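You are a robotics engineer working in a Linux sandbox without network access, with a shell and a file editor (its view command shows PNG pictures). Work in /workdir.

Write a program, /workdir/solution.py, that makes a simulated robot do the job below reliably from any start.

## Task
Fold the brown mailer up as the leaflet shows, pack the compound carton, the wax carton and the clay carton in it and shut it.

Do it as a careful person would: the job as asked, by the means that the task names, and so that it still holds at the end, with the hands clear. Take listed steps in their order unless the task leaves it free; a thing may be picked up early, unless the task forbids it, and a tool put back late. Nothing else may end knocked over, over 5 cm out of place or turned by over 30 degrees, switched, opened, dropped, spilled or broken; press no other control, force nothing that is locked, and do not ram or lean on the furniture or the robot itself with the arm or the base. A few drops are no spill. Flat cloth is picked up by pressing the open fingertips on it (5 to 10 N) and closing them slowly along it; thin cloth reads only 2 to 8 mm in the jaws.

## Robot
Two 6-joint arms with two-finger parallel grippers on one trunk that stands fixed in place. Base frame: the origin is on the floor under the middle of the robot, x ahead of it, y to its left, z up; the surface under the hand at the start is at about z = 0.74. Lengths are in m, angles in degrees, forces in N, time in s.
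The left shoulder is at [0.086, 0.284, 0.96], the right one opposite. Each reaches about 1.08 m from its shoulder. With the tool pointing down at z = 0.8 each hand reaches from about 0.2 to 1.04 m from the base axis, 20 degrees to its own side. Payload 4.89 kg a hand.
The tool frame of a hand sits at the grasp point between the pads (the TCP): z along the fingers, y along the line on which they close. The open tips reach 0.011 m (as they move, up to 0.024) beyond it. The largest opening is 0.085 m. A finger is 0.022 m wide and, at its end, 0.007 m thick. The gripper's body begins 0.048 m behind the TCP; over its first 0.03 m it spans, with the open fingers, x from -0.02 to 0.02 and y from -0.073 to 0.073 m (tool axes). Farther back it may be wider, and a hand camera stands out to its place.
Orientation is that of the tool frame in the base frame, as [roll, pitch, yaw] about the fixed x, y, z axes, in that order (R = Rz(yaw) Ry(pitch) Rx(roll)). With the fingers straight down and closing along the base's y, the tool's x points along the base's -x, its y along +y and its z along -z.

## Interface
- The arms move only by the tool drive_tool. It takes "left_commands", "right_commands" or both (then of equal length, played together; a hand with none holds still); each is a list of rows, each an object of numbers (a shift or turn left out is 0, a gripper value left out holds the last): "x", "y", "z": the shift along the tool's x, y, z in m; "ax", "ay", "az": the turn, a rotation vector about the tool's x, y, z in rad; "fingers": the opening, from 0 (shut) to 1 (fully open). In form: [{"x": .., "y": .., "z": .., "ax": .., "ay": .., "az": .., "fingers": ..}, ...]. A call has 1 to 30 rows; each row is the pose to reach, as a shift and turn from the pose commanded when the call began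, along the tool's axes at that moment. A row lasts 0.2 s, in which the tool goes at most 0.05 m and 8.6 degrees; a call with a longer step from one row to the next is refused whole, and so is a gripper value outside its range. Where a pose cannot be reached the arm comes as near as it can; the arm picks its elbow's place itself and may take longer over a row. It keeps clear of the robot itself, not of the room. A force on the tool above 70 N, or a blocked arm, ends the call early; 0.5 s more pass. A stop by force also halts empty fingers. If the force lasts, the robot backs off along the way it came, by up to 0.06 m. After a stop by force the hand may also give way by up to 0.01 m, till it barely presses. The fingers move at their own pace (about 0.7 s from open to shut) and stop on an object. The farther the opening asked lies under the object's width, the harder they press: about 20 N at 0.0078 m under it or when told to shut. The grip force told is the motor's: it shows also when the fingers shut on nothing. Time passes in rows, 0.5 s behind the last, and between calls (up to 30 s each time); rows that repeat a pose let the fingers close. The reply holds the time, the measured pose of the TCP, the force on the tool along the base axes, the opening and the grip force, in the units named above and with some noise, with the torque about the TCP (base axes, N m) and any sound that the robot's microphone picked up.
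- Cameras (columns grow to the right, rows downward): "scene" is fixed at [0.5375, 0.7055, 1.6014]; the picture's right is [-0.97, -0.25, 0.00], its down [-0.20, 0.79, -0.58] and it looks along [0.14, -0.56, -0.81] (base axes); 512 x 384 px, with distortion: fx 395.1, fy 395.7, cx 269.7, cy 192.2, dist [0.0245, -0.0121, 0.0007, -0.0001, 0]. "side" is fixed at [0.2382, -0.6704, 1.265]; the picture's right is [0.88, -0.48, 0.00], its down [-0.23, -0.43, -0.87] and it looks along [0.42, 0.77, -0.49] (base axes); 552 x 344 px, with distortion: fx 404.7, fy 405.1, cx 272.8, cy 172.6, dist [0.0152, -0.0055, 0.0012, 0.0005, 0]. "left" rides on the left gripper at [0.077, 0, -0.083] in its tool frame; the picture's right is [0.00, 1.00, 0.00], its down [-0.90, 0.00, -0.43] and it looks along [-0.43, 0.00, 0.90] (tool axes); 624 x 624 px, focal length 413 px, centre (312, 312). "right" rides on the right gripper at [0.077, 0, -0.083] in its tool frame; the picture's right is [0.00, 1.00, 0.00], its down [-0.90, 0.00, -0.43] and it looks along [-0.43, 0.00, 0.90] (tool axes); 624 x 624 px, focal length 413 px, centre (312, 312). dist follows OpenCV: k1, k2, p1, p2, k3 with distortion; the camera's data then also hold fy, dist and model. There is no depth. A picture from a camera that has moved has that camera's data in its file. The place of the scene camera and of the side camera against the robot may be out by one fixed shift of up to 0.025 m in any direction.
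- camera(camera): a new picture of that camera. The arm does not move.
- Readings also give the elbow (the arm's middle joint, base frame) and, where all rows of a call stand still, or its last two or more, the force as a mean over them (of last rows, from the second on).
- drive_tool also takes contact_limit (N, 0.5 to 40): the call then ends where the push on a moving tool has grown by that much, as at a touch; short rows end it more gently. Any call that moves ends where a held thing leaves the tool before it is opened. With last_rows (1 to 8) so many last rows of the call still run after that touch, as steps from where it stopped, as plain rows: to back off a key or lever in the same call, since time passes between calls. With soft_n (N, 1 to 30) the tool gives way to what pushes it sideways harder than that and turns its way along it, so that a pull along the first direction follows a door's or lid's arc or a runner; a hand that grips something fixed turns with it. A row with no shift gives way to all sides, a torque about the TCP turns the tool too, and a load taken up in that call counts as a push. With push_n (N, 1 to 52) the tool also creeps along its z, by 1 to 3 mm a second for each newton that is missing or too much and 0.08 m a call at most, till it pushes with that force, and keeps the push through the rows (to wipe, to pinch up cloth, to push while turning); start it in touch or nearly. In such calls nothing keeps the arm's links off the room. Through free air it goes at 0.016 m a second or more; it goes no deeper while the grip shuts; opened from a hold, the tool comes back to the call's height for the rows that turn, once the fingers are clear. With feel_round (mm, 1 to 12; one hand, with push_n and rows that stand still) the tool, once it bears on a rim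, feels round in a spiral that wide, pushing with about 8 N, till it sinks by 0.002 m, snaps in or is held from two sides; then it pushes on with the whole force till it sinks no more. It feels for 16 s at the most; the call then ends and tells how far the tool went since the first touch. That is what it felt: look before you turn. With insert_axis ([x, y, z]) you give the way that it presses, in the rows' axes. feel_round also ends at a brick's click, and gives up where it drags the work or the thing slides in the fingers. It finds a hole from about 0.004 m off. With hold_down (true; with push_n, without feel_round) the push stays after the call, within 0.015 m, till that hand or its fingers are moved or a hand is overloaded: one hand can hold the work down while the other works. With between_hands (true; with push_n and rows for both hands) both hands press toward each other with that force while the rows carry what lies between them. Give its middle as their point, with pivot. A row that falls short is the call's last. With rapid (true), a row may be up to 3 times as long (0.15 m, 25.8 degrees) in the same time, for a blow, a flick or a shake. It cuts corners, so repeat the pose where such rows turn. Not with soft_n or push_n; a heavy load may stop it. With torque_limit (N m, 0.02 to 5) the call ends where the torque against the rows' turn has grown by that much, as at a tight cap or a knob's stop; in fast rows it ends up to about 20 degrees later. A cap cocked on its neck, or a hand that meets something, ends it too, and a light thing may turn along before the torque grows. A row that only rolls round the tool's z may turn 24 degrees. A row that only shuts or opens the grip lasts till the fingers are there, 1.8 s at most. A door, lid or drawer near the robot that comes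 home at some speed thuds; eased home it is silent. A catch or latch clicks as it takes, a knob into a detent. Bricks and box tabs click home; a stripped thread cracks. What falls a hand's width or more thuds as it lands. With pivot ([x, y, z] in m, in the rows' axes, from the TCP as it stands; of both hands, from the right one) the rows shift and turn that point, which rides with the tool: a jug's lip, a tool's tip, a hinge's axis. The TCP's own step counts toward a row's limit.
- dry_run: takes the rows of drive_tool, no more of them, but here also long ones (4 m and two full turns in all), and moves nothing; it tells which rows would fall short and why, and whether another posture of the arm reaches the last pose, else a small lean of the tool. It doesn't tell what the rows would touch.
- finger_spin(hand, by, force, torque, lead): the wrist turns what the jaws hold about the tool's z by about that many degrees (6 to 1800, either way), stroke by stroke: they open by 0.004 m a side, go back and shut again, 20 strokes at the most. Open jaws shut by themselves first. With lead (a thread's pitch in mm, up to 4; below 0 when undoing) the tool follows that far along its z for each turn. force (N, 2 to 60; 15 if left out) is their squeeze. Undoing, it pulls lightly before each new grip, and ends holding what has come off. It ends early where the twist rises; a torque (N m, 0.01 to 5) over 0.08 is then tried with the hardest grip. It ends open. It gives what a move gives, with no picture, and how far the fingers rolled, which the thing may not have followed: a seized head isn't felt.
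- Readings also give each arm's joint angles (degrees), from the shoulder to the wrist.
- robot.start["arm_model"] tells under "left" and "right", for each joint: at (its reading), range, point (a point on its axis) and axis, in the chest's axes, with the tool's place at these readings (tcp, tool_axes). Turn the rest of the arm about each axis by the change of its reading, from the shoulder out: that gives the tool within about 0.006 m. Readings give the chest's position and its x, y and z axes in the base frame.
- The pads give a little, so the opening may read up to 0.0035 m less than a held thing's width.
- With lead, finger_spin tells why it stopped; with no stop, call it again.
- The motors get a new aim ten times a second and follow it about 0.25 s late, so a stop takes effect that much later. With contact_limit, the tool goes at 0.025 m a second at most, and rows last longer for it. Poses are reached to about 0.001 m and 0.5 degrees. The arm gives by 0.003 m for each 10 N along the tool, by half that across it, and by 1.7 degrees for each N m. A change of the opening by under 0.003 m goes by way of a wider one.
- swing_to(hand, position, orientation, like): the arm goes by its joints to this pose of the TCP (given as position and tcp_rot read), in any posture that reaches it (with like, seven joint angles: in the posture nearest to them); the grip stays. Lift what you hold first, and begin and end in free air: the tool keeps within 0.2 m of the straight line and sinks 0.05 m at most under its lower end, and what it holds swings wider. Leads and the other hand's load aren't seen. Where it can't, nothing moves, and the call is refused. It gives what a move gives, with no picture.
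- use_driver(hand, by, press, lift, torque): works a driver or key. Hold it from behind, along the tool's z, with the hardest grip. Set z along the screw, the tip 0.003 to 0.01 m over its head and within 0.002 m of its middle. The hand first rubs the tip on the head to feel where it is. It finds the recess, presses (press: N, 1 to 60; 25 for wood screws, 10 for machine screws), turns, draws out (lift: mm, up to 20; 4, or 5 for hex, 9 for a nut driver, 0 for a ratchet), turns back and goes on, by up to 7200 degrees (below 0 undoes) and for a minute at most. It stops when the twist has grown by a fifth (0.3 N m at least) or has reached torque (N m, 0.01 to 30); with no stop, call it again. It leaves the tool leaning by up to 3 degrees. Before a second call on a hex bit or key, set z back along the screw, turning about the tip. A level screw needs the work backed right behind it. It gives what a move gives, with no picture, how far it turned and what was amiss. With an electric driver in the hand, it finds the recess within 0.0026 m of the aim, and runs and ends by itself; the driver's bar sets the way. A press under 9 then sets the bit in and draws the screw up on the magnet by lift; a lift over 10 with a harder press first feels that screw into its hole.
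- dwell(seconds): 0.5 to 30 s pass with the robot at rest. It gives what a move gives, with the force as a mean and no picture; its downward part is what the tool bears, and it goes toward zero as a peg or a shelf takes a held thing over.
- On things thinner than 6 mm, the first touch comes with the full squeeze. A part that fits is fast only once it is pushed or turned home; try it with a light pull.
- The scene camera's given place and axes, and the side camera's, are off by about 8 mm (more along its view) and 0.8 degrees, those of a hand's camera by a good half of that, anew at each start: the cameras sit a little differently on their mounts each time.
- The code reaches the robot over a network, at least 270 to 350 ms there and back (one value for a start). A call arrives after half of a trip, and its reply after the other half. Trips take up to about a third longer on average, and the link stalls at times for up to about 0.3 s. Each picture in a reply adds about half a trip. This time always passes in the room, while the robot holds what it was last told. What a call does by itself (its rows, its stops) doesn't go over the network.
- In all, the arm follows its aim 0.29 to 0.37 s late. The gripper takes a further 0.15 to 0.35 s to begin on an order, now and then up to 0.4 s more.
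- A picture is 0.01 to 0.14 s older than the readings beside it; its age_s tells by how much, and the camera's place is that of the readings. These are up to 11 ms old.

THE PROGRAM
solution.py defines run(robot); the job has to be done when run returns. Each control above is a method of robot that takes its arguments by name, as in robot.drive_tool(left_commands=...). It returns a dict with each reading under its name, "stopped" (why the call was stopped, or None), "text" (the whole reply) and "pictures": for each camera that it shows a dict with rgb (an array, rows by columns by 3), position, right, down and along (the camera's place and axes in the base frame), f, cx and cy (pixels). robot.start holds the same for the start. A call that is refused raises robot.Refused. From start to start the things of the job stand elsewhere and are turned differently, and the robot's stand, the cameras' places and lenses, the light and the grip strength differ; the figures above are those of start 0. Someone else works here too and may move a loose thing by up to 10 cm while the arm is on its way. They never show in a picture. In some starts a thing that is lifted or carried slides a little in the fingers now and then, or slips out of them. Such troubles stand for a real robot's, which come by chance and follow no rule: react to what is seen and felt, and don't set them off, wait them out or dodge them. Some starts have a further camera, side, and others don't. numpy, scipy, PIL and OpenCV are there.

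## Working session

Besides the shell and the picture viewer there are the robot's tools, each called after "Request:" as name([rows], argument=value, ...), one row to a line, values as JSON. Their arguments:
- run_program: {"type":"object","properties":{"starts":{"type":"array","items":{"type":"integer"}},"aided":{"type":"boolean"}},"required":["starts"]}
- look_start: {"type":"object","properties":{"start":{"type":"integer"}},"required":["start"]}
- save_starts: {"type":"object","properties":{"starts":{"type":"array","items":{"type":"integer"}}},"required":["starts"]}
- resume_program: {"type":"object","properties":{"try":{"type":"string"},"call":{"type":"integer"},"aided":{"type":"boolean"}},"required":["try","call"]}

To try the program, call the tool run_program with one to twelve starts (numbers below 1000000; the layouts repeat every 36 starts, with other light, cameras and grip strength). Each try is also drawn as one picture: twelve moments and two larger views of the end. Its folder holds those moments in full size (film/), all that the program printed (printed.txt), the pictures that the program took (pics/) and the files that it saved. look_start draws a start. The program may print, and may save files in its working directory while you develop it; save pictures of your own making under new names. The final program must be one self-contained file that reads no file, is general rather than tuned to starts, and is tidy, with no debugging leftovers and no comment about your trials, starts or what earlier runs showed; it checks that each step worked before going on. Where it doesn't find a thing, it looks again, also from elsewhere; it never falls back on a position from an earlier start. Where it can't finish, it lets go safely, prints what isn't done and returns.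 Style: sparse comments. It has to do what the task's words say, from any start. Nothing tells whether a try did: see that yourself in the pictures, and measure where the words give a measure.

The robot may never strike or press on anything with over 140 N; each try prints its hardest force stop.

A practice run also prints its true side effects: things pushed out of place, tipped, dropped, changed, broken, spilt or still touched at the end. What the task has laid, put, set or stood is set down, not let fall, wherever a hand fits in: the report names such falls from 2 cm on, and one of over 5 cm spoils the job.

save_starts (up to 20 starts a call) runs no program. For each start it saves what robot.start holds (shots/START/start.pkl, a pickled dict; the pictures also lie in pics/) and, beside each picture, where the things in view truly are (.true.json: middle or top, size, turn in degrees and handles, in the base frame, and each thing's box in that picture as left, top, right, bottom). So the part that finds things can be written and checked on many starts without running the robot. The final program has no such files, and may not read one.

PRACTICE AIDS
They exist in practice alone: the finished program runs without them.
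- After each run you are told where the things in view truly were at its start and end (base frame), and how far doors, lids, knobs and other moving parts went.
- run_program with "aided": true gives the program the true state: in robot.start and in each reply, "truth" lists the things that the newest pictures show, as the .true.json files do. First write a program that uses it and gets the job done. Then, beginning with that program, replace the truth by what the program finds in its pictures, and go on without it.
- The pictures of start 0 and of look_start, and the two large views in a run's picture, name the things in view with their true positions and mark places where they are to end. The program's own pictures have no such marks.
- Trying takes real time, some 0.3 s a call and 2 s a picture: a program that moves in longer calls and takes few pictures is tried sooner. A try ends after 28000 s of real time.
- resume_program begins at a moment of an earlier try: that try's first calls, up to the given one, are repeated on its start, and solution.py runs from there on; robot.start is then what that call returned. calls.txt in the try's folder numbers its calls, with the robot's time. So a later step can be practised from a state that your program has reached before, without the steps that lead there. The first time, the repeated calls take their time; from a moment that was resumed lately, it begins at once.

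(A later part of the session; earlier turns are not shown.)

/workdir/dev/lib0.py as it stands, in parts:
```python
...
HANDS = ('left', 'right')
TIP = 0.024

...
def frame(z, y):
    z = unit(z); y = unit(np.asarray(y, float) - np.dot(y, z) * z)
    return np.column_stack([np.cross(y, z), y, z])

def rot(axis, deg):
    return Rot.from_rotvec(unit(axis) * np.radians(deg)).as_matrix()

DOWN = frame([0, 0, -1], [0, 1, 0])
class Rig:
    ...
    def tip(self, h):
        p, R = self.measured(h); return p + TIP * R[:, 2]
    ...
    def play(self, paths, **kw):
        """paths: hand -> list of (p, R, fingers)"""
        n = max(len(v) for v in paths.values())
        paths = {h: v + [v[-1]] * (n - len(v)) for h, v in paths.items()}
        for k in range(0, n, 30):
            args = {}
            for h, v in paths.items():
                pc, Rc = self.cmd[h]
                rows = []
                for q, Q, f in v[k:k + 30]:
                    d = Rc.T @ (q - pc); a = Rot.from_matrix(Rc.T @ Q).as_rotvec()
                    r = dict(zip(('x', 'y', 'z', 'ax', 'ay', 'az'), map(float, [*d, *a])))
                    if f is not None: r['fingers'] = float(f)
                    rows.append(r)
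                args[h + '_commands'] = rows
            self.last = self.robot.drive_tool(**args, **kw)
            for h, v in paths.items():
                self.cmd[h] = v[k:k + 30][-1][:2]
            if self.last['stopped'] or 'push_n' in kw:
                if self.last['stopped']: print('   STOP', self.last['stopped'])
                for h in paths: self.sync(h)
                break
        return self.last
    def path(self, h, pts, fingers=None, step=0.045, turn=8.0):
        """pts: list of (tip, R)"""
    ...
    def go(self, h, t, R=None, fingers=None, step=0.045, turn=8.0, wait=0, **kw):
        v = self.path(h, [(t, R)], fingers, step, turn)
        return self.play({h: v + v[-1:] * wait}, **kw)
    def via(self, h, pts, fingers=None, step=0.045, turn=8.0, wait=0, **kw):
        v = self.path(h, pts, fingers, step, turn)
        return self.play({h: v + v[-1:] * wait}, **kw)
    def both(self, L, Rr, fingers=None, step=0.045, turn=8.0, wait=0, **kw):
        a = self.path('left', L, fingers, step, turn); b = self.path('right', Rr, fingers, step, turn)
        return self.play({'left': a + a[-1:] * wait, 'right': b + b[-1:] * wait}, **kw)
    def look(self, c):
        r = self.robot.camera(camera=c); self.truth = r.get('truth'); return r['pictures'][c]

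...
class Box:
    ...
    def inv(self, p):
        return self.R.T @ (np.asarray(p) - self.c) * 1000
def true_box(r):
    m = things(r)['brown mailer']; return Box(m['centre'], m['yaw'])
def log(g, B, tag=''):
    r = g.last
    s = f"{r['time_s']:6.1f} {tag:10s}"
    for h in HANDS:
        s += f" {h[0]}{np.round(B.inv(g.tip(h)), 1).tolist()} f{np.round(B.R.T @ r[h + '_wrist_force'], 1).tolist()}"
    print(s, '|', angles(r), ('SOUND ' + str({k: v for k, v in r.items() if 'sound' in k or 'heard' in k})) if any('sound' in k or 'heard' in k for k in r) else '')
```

```bash
cd /workdir; d=$(ls -d runs/* | tail -1); grep -v -E "elbow|chest|torque|finger_" $d/printed.txt; ls $d/pics/*.png
```

```text
   4.2            l[-38.1, -47.2, 240.3] f[0.5, -0.9, -0.2] r[131.4, -43.5, 179.6] f[0.4, -0.3, -0.2] |  | [0.666, 0.009, 0.741] -92.0 t0 
time_s: 4.2
left_position: [0.6202, 0.0691, 0.9929]
left_tcp_rot: [179.9, 58.2, 89.9]
left_wrist_force: [-0.9, -0.5, -0.2]
left_mean force: [0.18, -0.28, 0.03]
left_joint angles: [1.1, 21.0, 0.0, 106.6, 129.5, 31.9, -87.8]
right_position: [0.6179, -0.1208, 0.9436]
right_tcp_rot: [-180.0, -0.1, 90.2]
right_wrist_force: [-0.3, -0.4, -0.2]
right_mean force: [0.01, -0.1, -0.09]
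right_joint angles: [15.9, 22.7, 0.0, 92.5, 115.2, 89.9, 105.8]
left joints allow a turn about the tool's z of: [80.0, -260.0]
right joints allow a turn about the tool's z of: [70.0, -280.0]
   9.4 above      l[-69.6, 30.2, 59.3] f[-0.6, 0.9, -0.2] r[50.1, -164.8, 41.6] f[-0.4, -0.1, -0.1] |  | [0.666, 0.009, 0.741] -92.0 t0 
  11.1 near       l[-69.5, 30.1, 59.3] f[-0.4, 0.1, 0.5] r[50.7, -165.3, 10.7] f[0.6, 0.3, 0.0] |  | [0.666, 0.009, 0.741] -92.0 t0 
   STOP stopped in row 7 (right hand): the force on the tool changed by as much as was asked; the commanded pose now lies on the row's line, as far along as the tool got
  13.3 touch      l[-69.6, 30.1, 59.3] f[1.4, -0.2, -0.7] r[50.4, -165.6, 0.3] f[0.1, -0.6, 1.5] |  | [0.666, 0.009, 0.741] -92.0 t0 
time_s: 13.3
left_position: [0.6985, 0.0858, 0.8218]
left_tcp_rot: [-159.9, 0.1, 180.0]
left_wrist_force: [-0.2, -1.4, -0.7]
left_joint angles: [10.2, 39.1, 0.0, 90.0, 133.0, 70.2, 10.8]
right_position: [0.4988, -0.0398, 0.7639]
right_tcp_rot: [170.0, -0.1, 179.9]
right_wrist_force: [-0.6, -0.1, 1.5]
right_joint angles: [23.6, 31.5, 0.0, 115.1, 150.5, 80.8, 24.0]
right joints allow a turn about the tool's z of: [150.0, -200.0]
stopped in row 7 (right hand): the force on the tool changed by as much as was asked; the commanded pose now lies on the row's line, as far along as the tool got
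  14.9 up         l[-69.6, 30.1, 59.3] f[0.8, 0.2, -1.4] r[50.2, -165.5, 1.5] f[0.0, -0.3, -0.5] |  | [0.666, 0.009, 0.741] -92.0 t0 
  16.4 near       l[-70.8, 30.2, 6.8] f[0.5, -1.2, 0.4] r[50.2, -165.5, 1.5] f[-0.7, 0.3, 1.3] |  | [0.666, 0.009, 0.741] -92.0 t0 
   STOP stopped in row 5 (left hand): the force on the tool changed by as much as was asked; the commanded pose now lies on the row's line, as far along as the tool got
  18.2 touch      l[-70.6, 30.3, 4.4] f[-0.1, -0.6, 0.1] r[50.2, -165.5, 1.5] f[-0.8, 0.7, -0.8] |  | [0.666, 0.009, 0.741] -92.0 t0 
  20.4 hold       l[-69.0, 31.7, 3.1] f[-4.5, -0.3, 14.2] r[50.2, -165.7, 1.7] f[0.3, 0.7, 1.0] |  | [0.667, 0.008, 0.741] -92.0 t0 
time_s: 20.4
left_position: [0.6999, 0.0851, 0.7656]
left_tcp_rot: [-159.9, 0.4, 180.0]
left_wrist_force: [-0.1, 4.5, 14.2]
left_mean force: [-2.14, 4.08, 12.44]
left_still pressing with: 15
left_joint angles: [10.3, 44.4, 0.0, 90.8, 139.3, 70.3, 10.9]
right_position: [0.4986, -0.0396, 0.7653]
right_tcp_rot: [170.0, 0.0, 179.9]
right_wrist_force: [0.7, -0.3, 1.0]
right_mean force: [-0.07, -0.08, -0.06]
right_joint angles: [23.6, 31.3, 0.0, 115.1, 150.4, 80.8, 24.0]
left joints allow a turn about the tool's z of: [180.0, -160.0]
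   STOP stopped in row 16 (right hand): the force on the tool changed by as much as was asked; the commanded pose now lies on the row's line, as far along as the tool got
  24.3 edge       l[-68.7, 31.8, 3.1] f[-4.5, -1.0, 14.7] r[51.2, -153.4, 2.0] f[0.4, 0.1, 0.0] |  | [0.667, 0.008, 0.741] -92.0 t0 
  26.6 a3         l[-68.7, 31.9, 3.1] f[-3.9, -1.1, 14.7] r[49.6, -153.4, 5.8] f[-0.3, -0.1, 0.2] | F1 | [0.667, 0.008, 0.741] -92.0 t0 
  27.9 a6         l[-68.6, 31.9, 3.1] f[-2.3, -0.8, 14.1] r[49.1, -152.7, 9.9] f[-0.1, 0.2, 0.1] | F1 | [0.667, 0.007, 0.741] -92.0 t0 
  29.3 a10        l[-68.6, 31.9, 3.1] f[-2.8, -0.7, 13.2] r[49.6, -151.7, 14.6] f[-0.2, -0.8, 0.5] | F1 | [0.667, 0.007, 0.741] -92.0 t0 
  30.9 a15        l[-68.6, 31.9, 3.1] f[-2.7, -0.9, 14.6] r[49.3, -150.6, 20.8] f[0.5, -0.4, -0.4] | F1 | [0.667, 0.007, 0.741] -92.0 t0 
  32.4 a20        l[-68.5, 31.9, 3.1] f[-2.7, -1.9, 14.8] r[48.8, -147.8, 27.8] f[-0.3, 0.9, -0.1] | F1 | [0.667, 0.007, 0.741] -92.0 t0 
  34.4 a30        l[-68.5, 31.9, 3.1] f[-2.7, -1.1, 15.5] r[49.0, -143.0, 39.6] f[0.5, -0.2, -0.7] | F1 | [0.667, 0.007, 0.741] -92.0 t0 
  36.3 a40        l[-68.5, 31.9, 3.1] f[-2.1, -1.2, 14.5] r[49.4, -135.9, 50.0] f[0.2, -0.1, -0.1] | F1 | [0.667, 0.007, 0.741] -92.0 t0 
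  36.3            l[-68.5, 31.9, 3.1] f[-2.1, -1.2, 14.5] r[49.4, -135.9, 50.0] f[0.2, -0.1, -0.1] | F1 | [0.667, 0.007, 0.741] -92.0 t0 
  39.5 away       l[-68.5, 31.9, 3.1] f[-2.8, -1.3, 15.7] r[49.4, -170.7, 45.1] f[0.5, -0.9, -0.3] | F1 | [0.667, 0.007, 0.741] -92.0 t0 
F1 | [0.667, 0.007, 0.741] -92.0 t0
runs/004_start6/pics/000_left.png
runs/004_start6/pics/000_right.png
runs/004_start6/pics/000_scene.png
runs/004_start6/pics/000_side.png
runs/004_start6/pics/002_left.png
runs/004_start6/pics/003_side.png
runs/004_start6/pics/016_right.png
runs/004_start6/pics/017_side.png
runs/004_start6/pics/027_side.png
runs/004_start6/pics/028_right.png
runs/004_start6/pics/030_side.png
```

```bash
cd /workdir; cat > dev/mont.py <<'EOF'
import sys,glob,cv2,numpy as np,os
# usage: mont.py run cols size pattern...
run=sys.argv[1]
if run=='last': run=sorted(glob.glob('/workdir/runs/*'))[-1]
else: run=glob.glob(f'/workdir/runs/{run}*')[0]
cols=int(sys.argv[2]);sz=int(sys.argv[3])
fs=[]
for p in sys.argv[4:]:
    if p.startswith('film'): fs+=sorted(glob.glob(f'{run}/film/{p[5:]}*.png'))
    else: fs+=[f for f in sorted(glob.glob(f'{run}/pics/*{p}*.png')) if p.startswith('000') or not os.path.basename(f).startswith('000')]
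ims=[]
for f in fs:
    im=cv2.imread(f);s=sz/im.shape[1];im=cv2.resize(im,None,fx=s,fy=s,interpolation=cv2.INTER_CUBIC if s>1 else cv2.INTER_AREA)
    cv2.putText(im,os.path.basename(f)[:-4],(4,16),0,0.55,(0,255,255),2);ims.append(im)
rows=[]
for k in range(0,len(ims),cols):
    r=ims[k:k+cols];H=max(i.shape[0] for i in r);o=np.zeros((H,sz*cols,3),np.uint8)
    for j,i in enumerate(r): o[:i.shape[0],j*sz:j*sz+i.shape[1]]=i[:,:sz]
    rows.append(o)
cv2.imwrite('/workdir/dev/m.png',np.vstack(rows));print(run,len(fs))
EOF
python3 dev/mont.py last 2 800 002_left 016_right 003_side 017_side
```

```text
/workdir/runs/004_start6 4
```

View /workdir/dev/m.png

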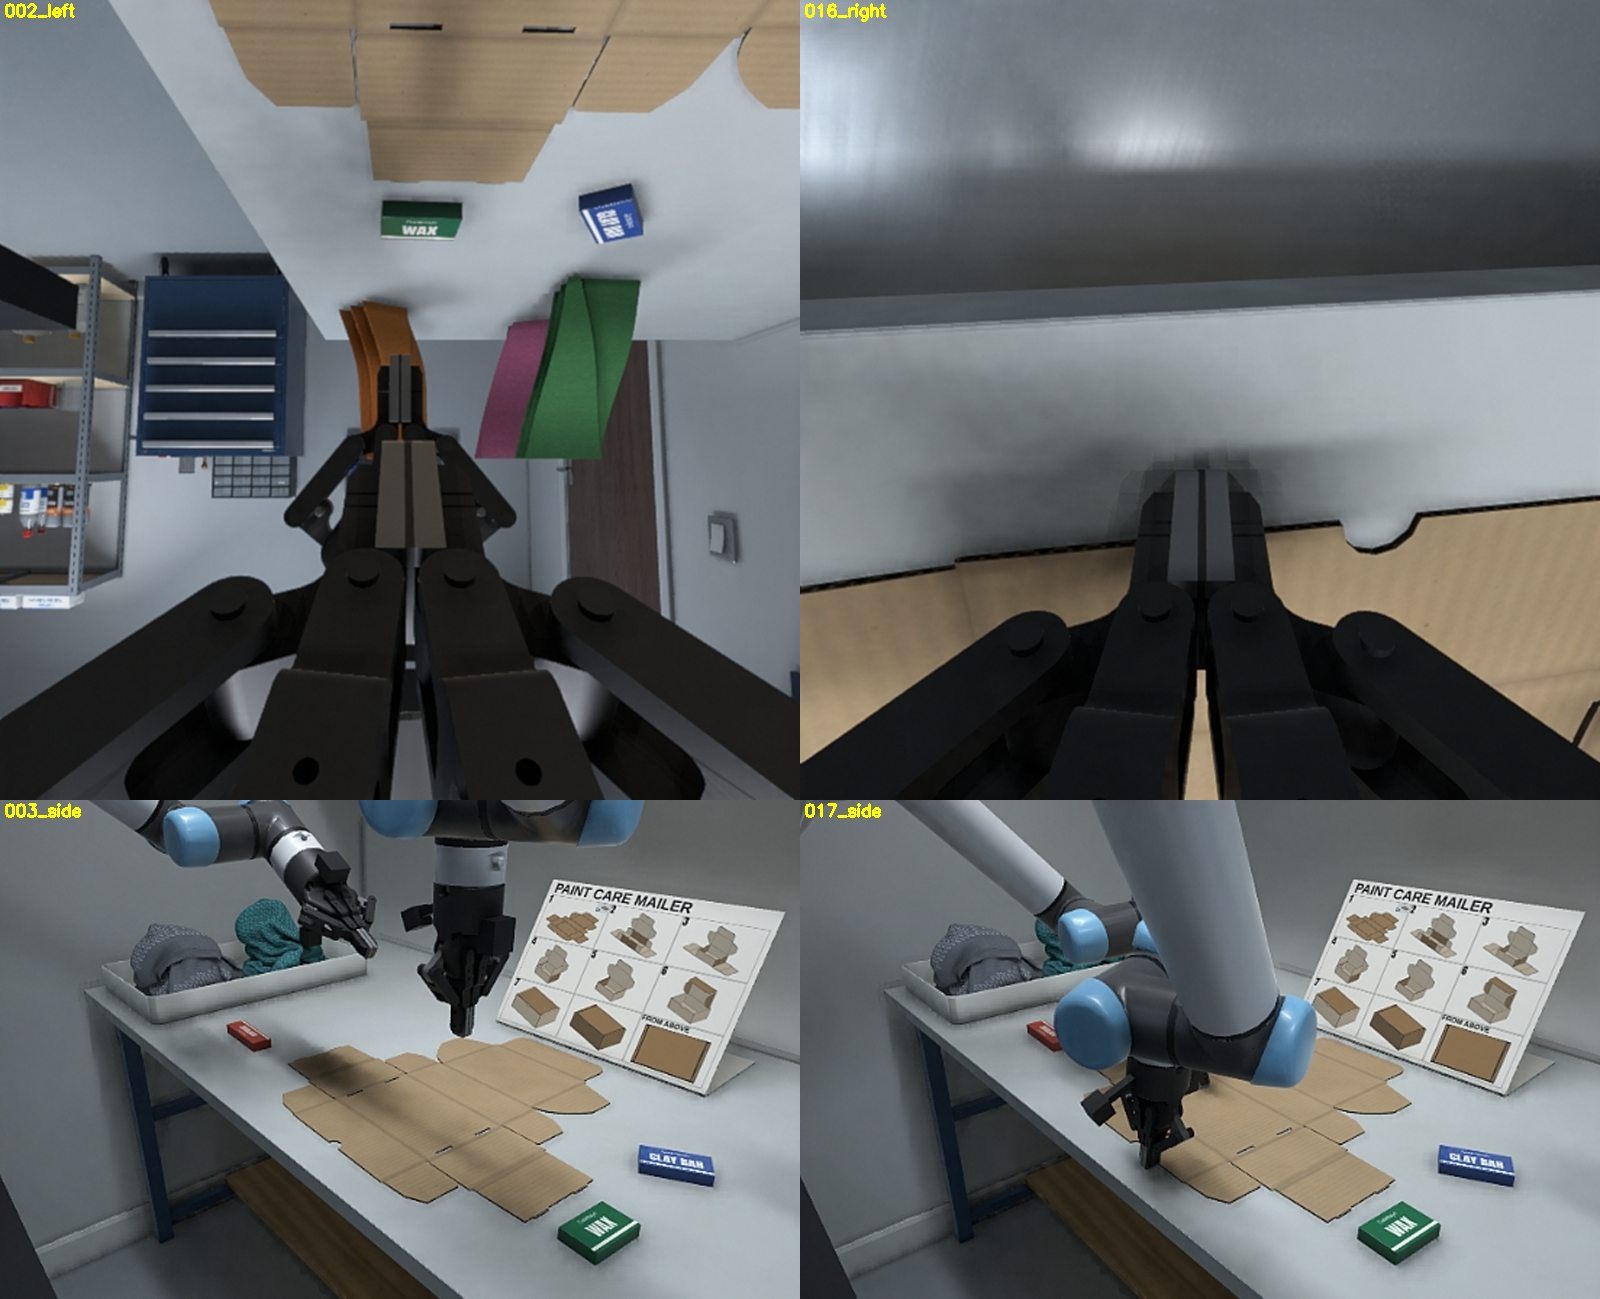

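```bash
cd /workdir; cat > dev/e1.py <<'EOF'

def run(robot):
    g = Rig(robot)
    B = true_box(robot.start)
    RL = rot([1,0,0], -15) @ DOWN
    def lean(t, side=10):
        return B.R @ rot([0,1,0], side) @ rot([1,0,0], t) @ frame([0,0,-1],[-1,0,0])
    def at(r, a, t, X=60):
        R = lean(t)
        a = np.radians(a)
        return B(X, -69 - r*np.cos(a), 1.5 + r*np.sin(a)) + 0.011*R[:,0], R
    g.both([(B(-70, 45, 40), RL)], [(B(60, -165, 40), lean(0))], fingers=0, wait=2)
    g.both([(B(-70, 45, 10), RL)], [(B(60, -165, 8), lean(0))], wait=1)
    g.go('left', B(-70, 45, 2), step=0.004)
    g.go('left', g.tip('left'), wait=5, push_n=20, hold_down=True); log(g, B, 'hold')
    g.go('right', B(60, -165, -10), step=0.002, contact_limit=3); log(g, B, 'touch')
    zt = B.inv(g.tip('right'))[2]
    g.go('right', B(60, -165, zt + 0.7), wait=2); log(g, B, 'up')
    g.go('right', B(60, -145, zt + 0.7), step=0.001, contact_limit=3); log(g, B, 'edge')
    y0 = B.inv(g.tip('right'))[1]
    g.go('right', B(60, y0 + 1.5, zt + 0.7), wait=3); log(g, B, 'pre')
    r0 = -(y0 + 11) - 69 - 1.5
    for a in [3, 6, 10, 15, 20, 25, 30]:
        g.go('right', *at(r0 - max(0, a - 10) * 0.2, a, max(0, a - 8)), step=0.003); log(g, B, f'a{a}')
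    g.go('right', *at(60, 35, 25), step=0.003); log(g, B, f'in')
    g.look('side')
    for top in [45, 70, 90, 110, 130, 145]:
        g.via('right', [at(60, a, 25 if a<90 else 25 + (a-90)*0.2) for a in list(range(max(35, top - 45), top, 5)) + [top]], step=0.01, wait=2); log(g, B, f'top{top}')
        if top in (90, 145): g.look('side')
        g.via('right', [at(60, a, 25 if a<90 else 25 + (a-90)*0.2) for a in range(top, max(20, top - 56), -5)], step=0.01, wait=2); log(g, B, f'back')
        g.last = robot.dwell(seconds=4); log(g, B, 'dwell')
    g.go('right', B(60, -200, 80), lean(0))
    g.last = robot.dwell(seconds=20); log(g, B, 'dwell')
    g.look('side')
EOF
cat dev/lib0.py dev/e1.py > solution.py
```

```text
(no output)
```

Request:
run_program(starts=[6], aided=true)

```text
start 6: the program ran to its end; ended at 125 s after 40 calls; force stops 0; side effects: parcel is still touched; picture: runs/005_start6/film.png
truly, at the start (base frame, m): brown mailer middle [0.666, 0.009, 0.741], turned -92.0 degrees; compound carton middle [0.612, 0.415, 0.749], turned 87.0 degrees; brown mailer inside top [0.67, 0.009, 0.743], turned -92.0 degrees; wax carton middle [0.636, -0.318, 0.748], turned -4.0 degrees; clay carton middle [0.819, -0.308, 0.748], turned -60.0 degrees; brown mailer left inner wall middle [0.673, 0.236, 0.741], turned to 0.0 degrees (shut 90.0, open 0.0); brown mailer left wall top middle [0.671, 0.196, 0.741], turned to 0.0 degrees (shut 90.0, open 0.0); brown mailer right inner wall middle [0.659, -0.218, 0.741], turned to 0.0 degrees (shut 90.0, open 0.0); brown mailer left outer wall middle [0.67, 0.155, 0.741], turned to 0.0 degrees (shut 90.0, open 0.0); brown mailer right wall top middle [0.66, -0.178, 0.741], turned to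 0.0 degrees (shut 90.0, open 0.0); brown mailer left back ear middle [0.775, 0.142, 0.741], turned to 0.0 degrees (shut 90.0, open 0.0); brown mailer right outer wall middle [0.662, -0.137, 0.741], turned to 0.0 degrees (shut 90.0, open 0.0); brown mailer left front ear middle [0.565, 0.148, 0.741], turned to -0.0 degrees (shut 90.0, open 0.0); brown mailer right front ear middle [0.557, -0.124, 0.741], turned to -0.0 degrees (shut 90.0, open 0.0); brown mailer left lid wing middle [0.882, 0.128, 0.741], turned to 0.0 degrees (shut 90.0, open 0.0); brown mailer right back ear middle [0.767, -0.13, 0.741], turned to 0.0 degrees (shut 90.0, open 0.0)
truly, at the end (base frame, m): brown mailer middle [0.668, 0.006, 0.741], turned -91.0 degrees; compound carton middle [0.612, 0.415, 0.749], turned 87.0 degrees; brown mailer inside top [0.672, 0.006, 0.743], turned -91.0 degrees; wax carton middle [0.636, -0.318, 0.748], turned -4.0 degrees; clay carton middle [0.819, -0.308, 0.748], turned -60.0 degrees; brown mailer left outer wall middle [0.672, 0.152, 0.742], turned to 0.0 degrees (shut 90.0, open 0.0); brown mailer left back ear middle [0.777, 0.14, 0.742], turned to 0.0 degrees (shut 90.0, open 0.0); brown mailer back wall middle [0.775, 0.004, 0.741], turned to 0.0 degrees (shut 90.0, open 0.0); brown mailer left wall top middle [0.673, 0.193, 0.742], turned to -0.0 degrees (shut 90.0, open 0.0); brown mailer front wall middle [0.562, 0.009, 0.742], turned to 0.7 degrees (shut 90.0, open 0.0); brown mailer right front ear middle [0.56, -0.128, 0.742], turned to -0.0 degrees (shut 90.0, open 0.0); brown mailer left inner wall middle [0.673, 0.233, 0.742], turned to -0.0 degrees (shut 90.0, open 0.0); brown mailer left front ear middle [0.566, 0.145, 0.742], turned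 to -0.0 degrees (shut 90.0, open 0.0); brown mailer left lid wing middle [0.883, 0.127, 0.741], turned to 0.0 degrees (shut 90.0, open 0.0); brown mailer lid middle [0.88, 0.002, 0.742], turned to -0.0 degrees (shut 90.0, open 0.0); brown mailer right back ear middle [0.771, -0.132, 0.742], turned to 0.0 degrees (shut 90.0, open 0.0)
truly, parts that move: brown mailer left inner wall turns from 90 (shut) to 0 (open) degrees: 0 at the start, 0 to 0 on the way, -0 at the end; brown mailer left wall top turns from 90 (shut) to 0 (open) degrees: 0 at the start, 0 to 0 on the way, -0 at the end; brown mailer right inner wall turns from 90 (shut) to 0 (open) degrees: 0 at the start, 0 to 0 on the way, 0 at the end; brown mailer left outer wall turns from 90 (shut) to 0 (open) degrees: 0 at the start, 0 to 0 on the way, 0 at the end; brown mailer right wall top turns from 90 (shut) to 0 (open) degrees: 0 at the start, 0 to 0 on the way, -0 at the end; brown mailer left back ear turns from 90 (shut) to 0 (open) degrees: 0 at the start, 0 to 0 on the way, 0 at the end; brown mailer right outer wall turns from 90 (shut) to 0 (open) degrees: 0 at the start, 0 to 0 on the way, 0 at the end; brown mailer left front ear turns from 90 (shut) to 0 (open) degrees: -0 at the start, -0 to -0 on the way, -0 at the end
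 [0.668, 0.007, 0.741] -91.0 t0 
  33.5 back       l[-66.4, 47.1, 2.9] f[-3.9, -1.4, 19.3] r[58.7, -133.4, 23.2] f[-0.2, -0.9, 0.5] | F1 | [0.668, 0.007, 0.741] -91.0 t0 
  38.4 dwell      l[-66.4, 47.1, 2.9] f[-3.1, -2.0, 19.9] r[58.7, -133.4, 23.2] f[0.2, -0.4, -0.1] | F1 | [0.668, 0.007, 0.741] -91.0 t0 
  41.6 top70      l[-66.4, 47.1, 2.9] f[-4.3, -1.6, 19.4] r[59.2, -99.3, 53.2] f[-0.5, 0.1, 0.5] | F1 | [0.668, 0.007, 0.741] -91.0 t0 
  44.9 back       l[-66.3, 47.1, 2.9] f[-3.5, -1.4, 19.2] r[58.5, -132.7, 23.4] f[0.1, 0.2, -0.1] | F1 | [0.668, 0.007, 0.741] -91.0 t0 
  49.8 dwell      l[-66.3, 47.2, 2.9] f[-4.0, -0.7, 19.5] r[58.5, -132.7, 23.4] f[1.2, 0.2, -1.1] | F1 | [0.668, 0.007, 0.741] -91.0 t0 
  53.6 top90      l[-66.2, 47.2, 2.9] f[-3.7, -1.1, 19.2] r[59.2, -78.2, 57.1] f[-0.9, -0.1, -0.8] | F1 | [0.668, 0.007, 0.741] -91.0 t0 
  57.8 back       l[-66.2, 47.2, 2.9] f[-3.5, -1.8, 19.5] r[59.0, -128.2, 30.7] f[-1.2, -0.2, -0.5] | F1 | [0.668, 0.007, 0.741] -91.0 t0 
  62.6 dwell      l[-66.2, 47.3, 2.9] f[-3.7, -1.1, 19.7] r[59.1, -128.1, 30.8] f[-0.5, 0.6, 1.0] | F1 | [0.668, 0.006, 0.741] -91.0 t0 
  66.5 top110     l[-66.0, 47.3, 2.9] f[-3.2, -0.5, 18.9] r[58.3, -57.4, 52.9] f[0.0, -0.2, 0.4] | F1 | [0.668, 0.006, 0.741] -91.0 t0 
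  70.3 back       l[-66.0, 47.3, 2.9] f[-3.6, -1.4, 18.7] r[58.5, -112.3, 46.4] f[-0.1, 1.2, -1.1] | F1 | [0.668, 0.006, 0.741] -91.0 t0 
  75.3 dwell      l[-66.0, 47.3, 2.9] f[-2.7, -1.0, 20.0] r[58.5, -112.2, 46.5] f[-0.1, -0.0, 0.1] | F1 | [0.668, 0.006, 0.741] -91.0 t0 
  79.3 top130     l[-65.9, 47.3, 2.9] f[-2.6, -0.7, 19.5] r[57.7, -39.8, 41.2] f[-0.3, -0.2, 0.3] | F1 | [0.668, 0.006, 0.741] -91.0 t0 
  83.0 back       l[-65.9, 47.3, 2.9] f[-2.6, -0.2, 20.2] r[58.6, -93.9, 55.2] f[0.7, -0.4, -0.5] | F1 | [0.668, 0.006, 0.741] -91.0 t0 
  87.8 dwell      l[-65.9, 47.3, 2.9] f[-4.0, -0.5, 20.1] r[58.6, -93.9, 55.2] f[0.2, -0.2, -0.6] | F1 | [0.668, 0.006, 0.741] -91.0 t0 
  91.6 top145     l[-65.9, 47.3, 2.9] f[-2.3, -0.4, 19.0] r[57.9, -28.7, 28.8] f[-0.3, -0.0, 0.3] | F1 | [0.668, 0.006, 0.741] -91.0 t0 
  96.0 back       l[-65.8, 47.3, 2.9] f[-2.3, -1.3, 19.8] r[59.3, -76.9, 57.1] f[0.1, 0.0, -0.9] | F1 | [0.668, 0.006, 0.741] -91.0 t0 
 100.8 dwell      l[-65.8, 47.3, 2.9] f[-3.2, 0.7, 19.4] r[59.3, -76.9, 57.1] f[0.5, 0.4, 0.4] | F1 | [0.668, 0.006, 0.741] -91.0 t0 
 124.3 dwell      l[-65.7, 47.3, 2.9] f[-2.0, -0.5, 19.6] r[58.1, -197.8, 79.1] f[0.9, -0.5, 0.1] | F1 | [0.668, 0.006, 0.741] -91.0 t0
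```

```bash
cd /workdir; d=$(ls -d runs/* | tail -1); head -22 $d/printed.txt | cut -c1-170; python3 dev/mont.py last 2 700 side
```

```text
   7.9 hold       l[-67.4, 46.3, 2.9] f[-5.5, -5.3, 17.5] r[60.5, -165.4, 6.2] f[0.7, -1.4, -0.9] |  | [0.667, 0.008, 0.741] -92.0 t0 
   STOP stopped in row 6 (right hand): the force on the tool changed by as much as was asked; the commanded pose now lies on the row's line, as far along as the tool got
  10.0 touch      l[-67.3, 46.5, 2.9] f[-4.7, -2.9, 18.3] r[61.0, -166.0, 0.5] f[0.1, 0.7, -0.3] |  | [0.667, 0.008, 0.741] -92.0 t0 
  11.5 up         l[-67.3, 46.5, 2.9] f[-4.7, -2.6, 17.7] r[59.8, -165.0, 0.8] f[0.3, -0.9, -0.1] |  | [0.667, 0.008, 0.741] -92.0 t0 
   STOP stopped in row 15 (right hand): the force on the tool changed by as much as was asked; the commanded pose now lies on the row's line, as far along as the tool got
  15.3 edge       l[-67.1, 46.6, 2.9] f[-4.6, -2.3, 18.9] r[59.7, -153.1, 1.7] f[-0.8, 0.7, -0.8] |  | [0.667, 0.007, 0.741] -92.0 t0 
  17.2 pre        l[-67.0, 46.8, 2.9] f[-4.5, -2.3, 20.0] r[59.9, -152.4, 1.1] f[1.0, -2.4, 1.3] |  | [0.668, 0.007, 0.741] -91.0 t0 
  18.6 a3         l[-66.9, 46.9, 2.9] f[-5.3, -2.1, 19.6] r[60.4, -152.1, 4.3] f[-0.2, -2.3, -1.0] | F2 | [0.668, 0.007, 0.741] -91.0 t0 
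  20.0 a6         l[-66.7, 47.0, 2.9] f[-4.8, -2.0, 19.2] r[59.6, -150.7, 9.2] f[-0.6, 0.2, -0.4] | F1 | [0.668, 0.007, 0.741] -91.0 t0 
  21.3 a10        l[-66.6, 47.0, 2.9] f[-4.4, -1.1, 19.5] r[60.3, -149.2, 14.5] f[0.1, -0.1, -0.3] | F1 | [0.668, 0.007, 0.741] -91.0 t0 
  22.7 a15        l[-66.6, 47.0, 2.9] f[-4.5, -2.3, 19.4] r[59.2, -147.9, 19.2] f[-0.5, 0.4, 0.2] | F1 | [0.668, 0.007, 0.741] -91.0 t0 
  24.0 a20        l[-66.6, 47.0, 2.9] f[-4.2, -1.4, 19.2] r[59.2, -144.8, 23.5] f[-0.1, 0.5, 0.3] | F1 | [0.668, 0.007, 0.741] -91.0 t0 
  25.5 a25        l[-66.6, 47.0, 2.9] f[-4.2, -1.7, 19.9] r[59.5, -140.7, 28.5] f[0.3, 0.5, -0.5] | F1 | [0.668, 0.007, 0.741] -91.0 t0 
  26.9 a30        l[-66.5, 47.0, 2.9] f[-3.9, -2.0, 19.3] r[59.0, -137.1, 31.4] f[0.5, -0.3, 0.1] | F1 | [0.668, 0.007, 0.741] -91.0 t0 
  28.7 in         l[-66.5, 47.0, 2.9] f[-3.7, -0.6, 19.9] r[59.2, -127.9, 31.4] f[-0.3, 1.3, -0.7] | F1 | [0.668, 0.007, 0.741] -91.0 t0 
  31.1 top45      l[-66.5, 47.1, 2.9] f[-3.3, -1.3, 19.3] r[59.1, -122.4, 39.1] f[0.4, -0.6, -0.5] | F1 | [0.668, 0.007, 0.741] -91.0 t0 
  33.5 back       l[-66.4, 47.1, 2.9] f[-3.9, -1.4, 19.3] r[58.7, -133.4, 23.2] f[-0.2, -0.9, 0.5] | F1 | [0.668, 0.007, 0.741] -91.0 t0 
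  38.4 dwell      l[-66.4, 47.1, 2.9] f[-3.1, -2.0, 19.9] r[58.7, -133.4, 23.2] f[0.2, -0.4, -0.1] | F1 | [0.668, 0.007, 0.741] -91.0 t0 
  41.6 top70      l[-66.4, 47.1, 2.9] f[-4.3, -1.6, 19.4] r[59.2, -99.3, 53.2] f[-0.5, 0.1, 0.5] | F1 | [0.668, 0.007, 0.741] -91.0 t0 
  44.9 back       l[-66.3, 47.1, 2.9] f[-3.5, -1.4, 19.2] r[58.5, -132.7, 23.4] f[0.1, 0.2, -0.1] | F1 | [0.668, 0.007, 0.741] -91.0 t0 
  49.8 dwell      l[-66.3, 47.2, 2.9] f[-4.0, -0.7, 19.5] r[58.5, -132.7, 23.4] f[1.2, 0.2, -1.1] | F1 | [0.668, 0.007, 0.741] -91.0 t0 
  53.6 top90      l[-66.2, 47.2, 2.9] f[-3.7, -1.1, 19.2] r[59.2, -78.2, 57.1] f[-0.9, -0.1, -0.8] | F1 | [0.668, 0.007, 0.741] -91.0 t0 
/workdir/runs/005_start6 4
```

```bash
cd /workdir; sed -i 's/^TIP = 0.024/TIP = 0.0232/' dev/lib0.py; python3 - <<'EOF'
s=open('/workdir/dev/lib0.py').read()
s=s.replace("""if self.last['stopped']: print('   STOP', self.last['stopped'])""","""if self.last['stopped'] and 'as much as was asked' not in self.last['stopped']: print('   STOP', self.last['stopped'])""")
s=s.replace("""f{np.round(B.R.T @ r[h + '_wrist_force'], 1).tolist()}\"""","""f{np.round(B.R.T @ r.get(h + '_mean force', r[h + '_wrist_force']), 1).tolist()}\"""")
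open('/workdir/dev/lib0.py','w').write(s)
EOF
cat > dev/e1.py <<'EOF'

def run(robot):
    g = Rig(robot)
    B = true_box(robot.start)
    V = {-92: 0, -97: 1, -95: 2, -94: 3}[int(B.yaw)]
    RL = DOWN
    half = 0.011 if V < 3 else 0.007
    def lean(t, side=0):
        return B.R @ rot([0,1,0], side) @ rot([1,0,0], t) @ frame([0,0,-1],[-1,0,0] if V < 3 else [0,-1,0])
    def at(r, a, t, X=60, z0=1.5):
        R = lean(t)
        a = np.radians(a)
        return B(X, -69 - r*np.cos(a), z0 + r*np.sin(a)) + half*(R[:,0] if V < 3 else R[:,1]), R
    g.both([(B(-70, 45, 30), RL)], [(B(60, -165, 30), lean(0))], fingers=0)
    g.both([(B(-70, 45, 8), RL)], [(B(60, -165, 6), lean(0))], wait=1)
    g.go('left', B(-70, 45, -6), step=0.004, wait=2); log(g, B, 'hold')
    g.go('right', B(60, -165, -10), step=0.002, contact_limit=3); log(g, B, 'touch')
    zt = B.inv(g.tip('right'))[2]
    g.go('right', B(60, -145, zt + 0.4), step=0.0015, contact_limit=4); log(g, B, 'edge')
    y0 = B.inv(g.tip('right'))[1]
    pre = [2, 3.5, 0, 2.5][V]
    r0 = -(y0 + half*1000) - 69 - pre
    kw = {}
    if V == 2: kw = dict(push_n=7, insert_axis=[-1, 0, 0])
    try:
        g.go('right', *at(r0, 0, 0, z0=zt + 0.4), wait=2, **kw); log(g, B, 'pre')
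        if V == 2: r0 = -(B.inv(g.tip('right'))[1] + 11) - 69
        for a0, a1 in [(0, 10), (10, 25), (25, 50)]:
            g.via('right', [at(r0, a, 0, z0=zt + 0.4) for a in np.linspace(a0, a1, 6)[1:]], step=0.02, wait=2, **kw); log(g, B, f'a{a1}')
    except robot.Refused as e:
        print('refused', e)
    g.go('right', B(60, -170, 70), lean(0), wait=2); log(g, B, 'off')
EOF
cat dev/lib0.py dev/e1.py > solution.py
```

```text
(no output)
```

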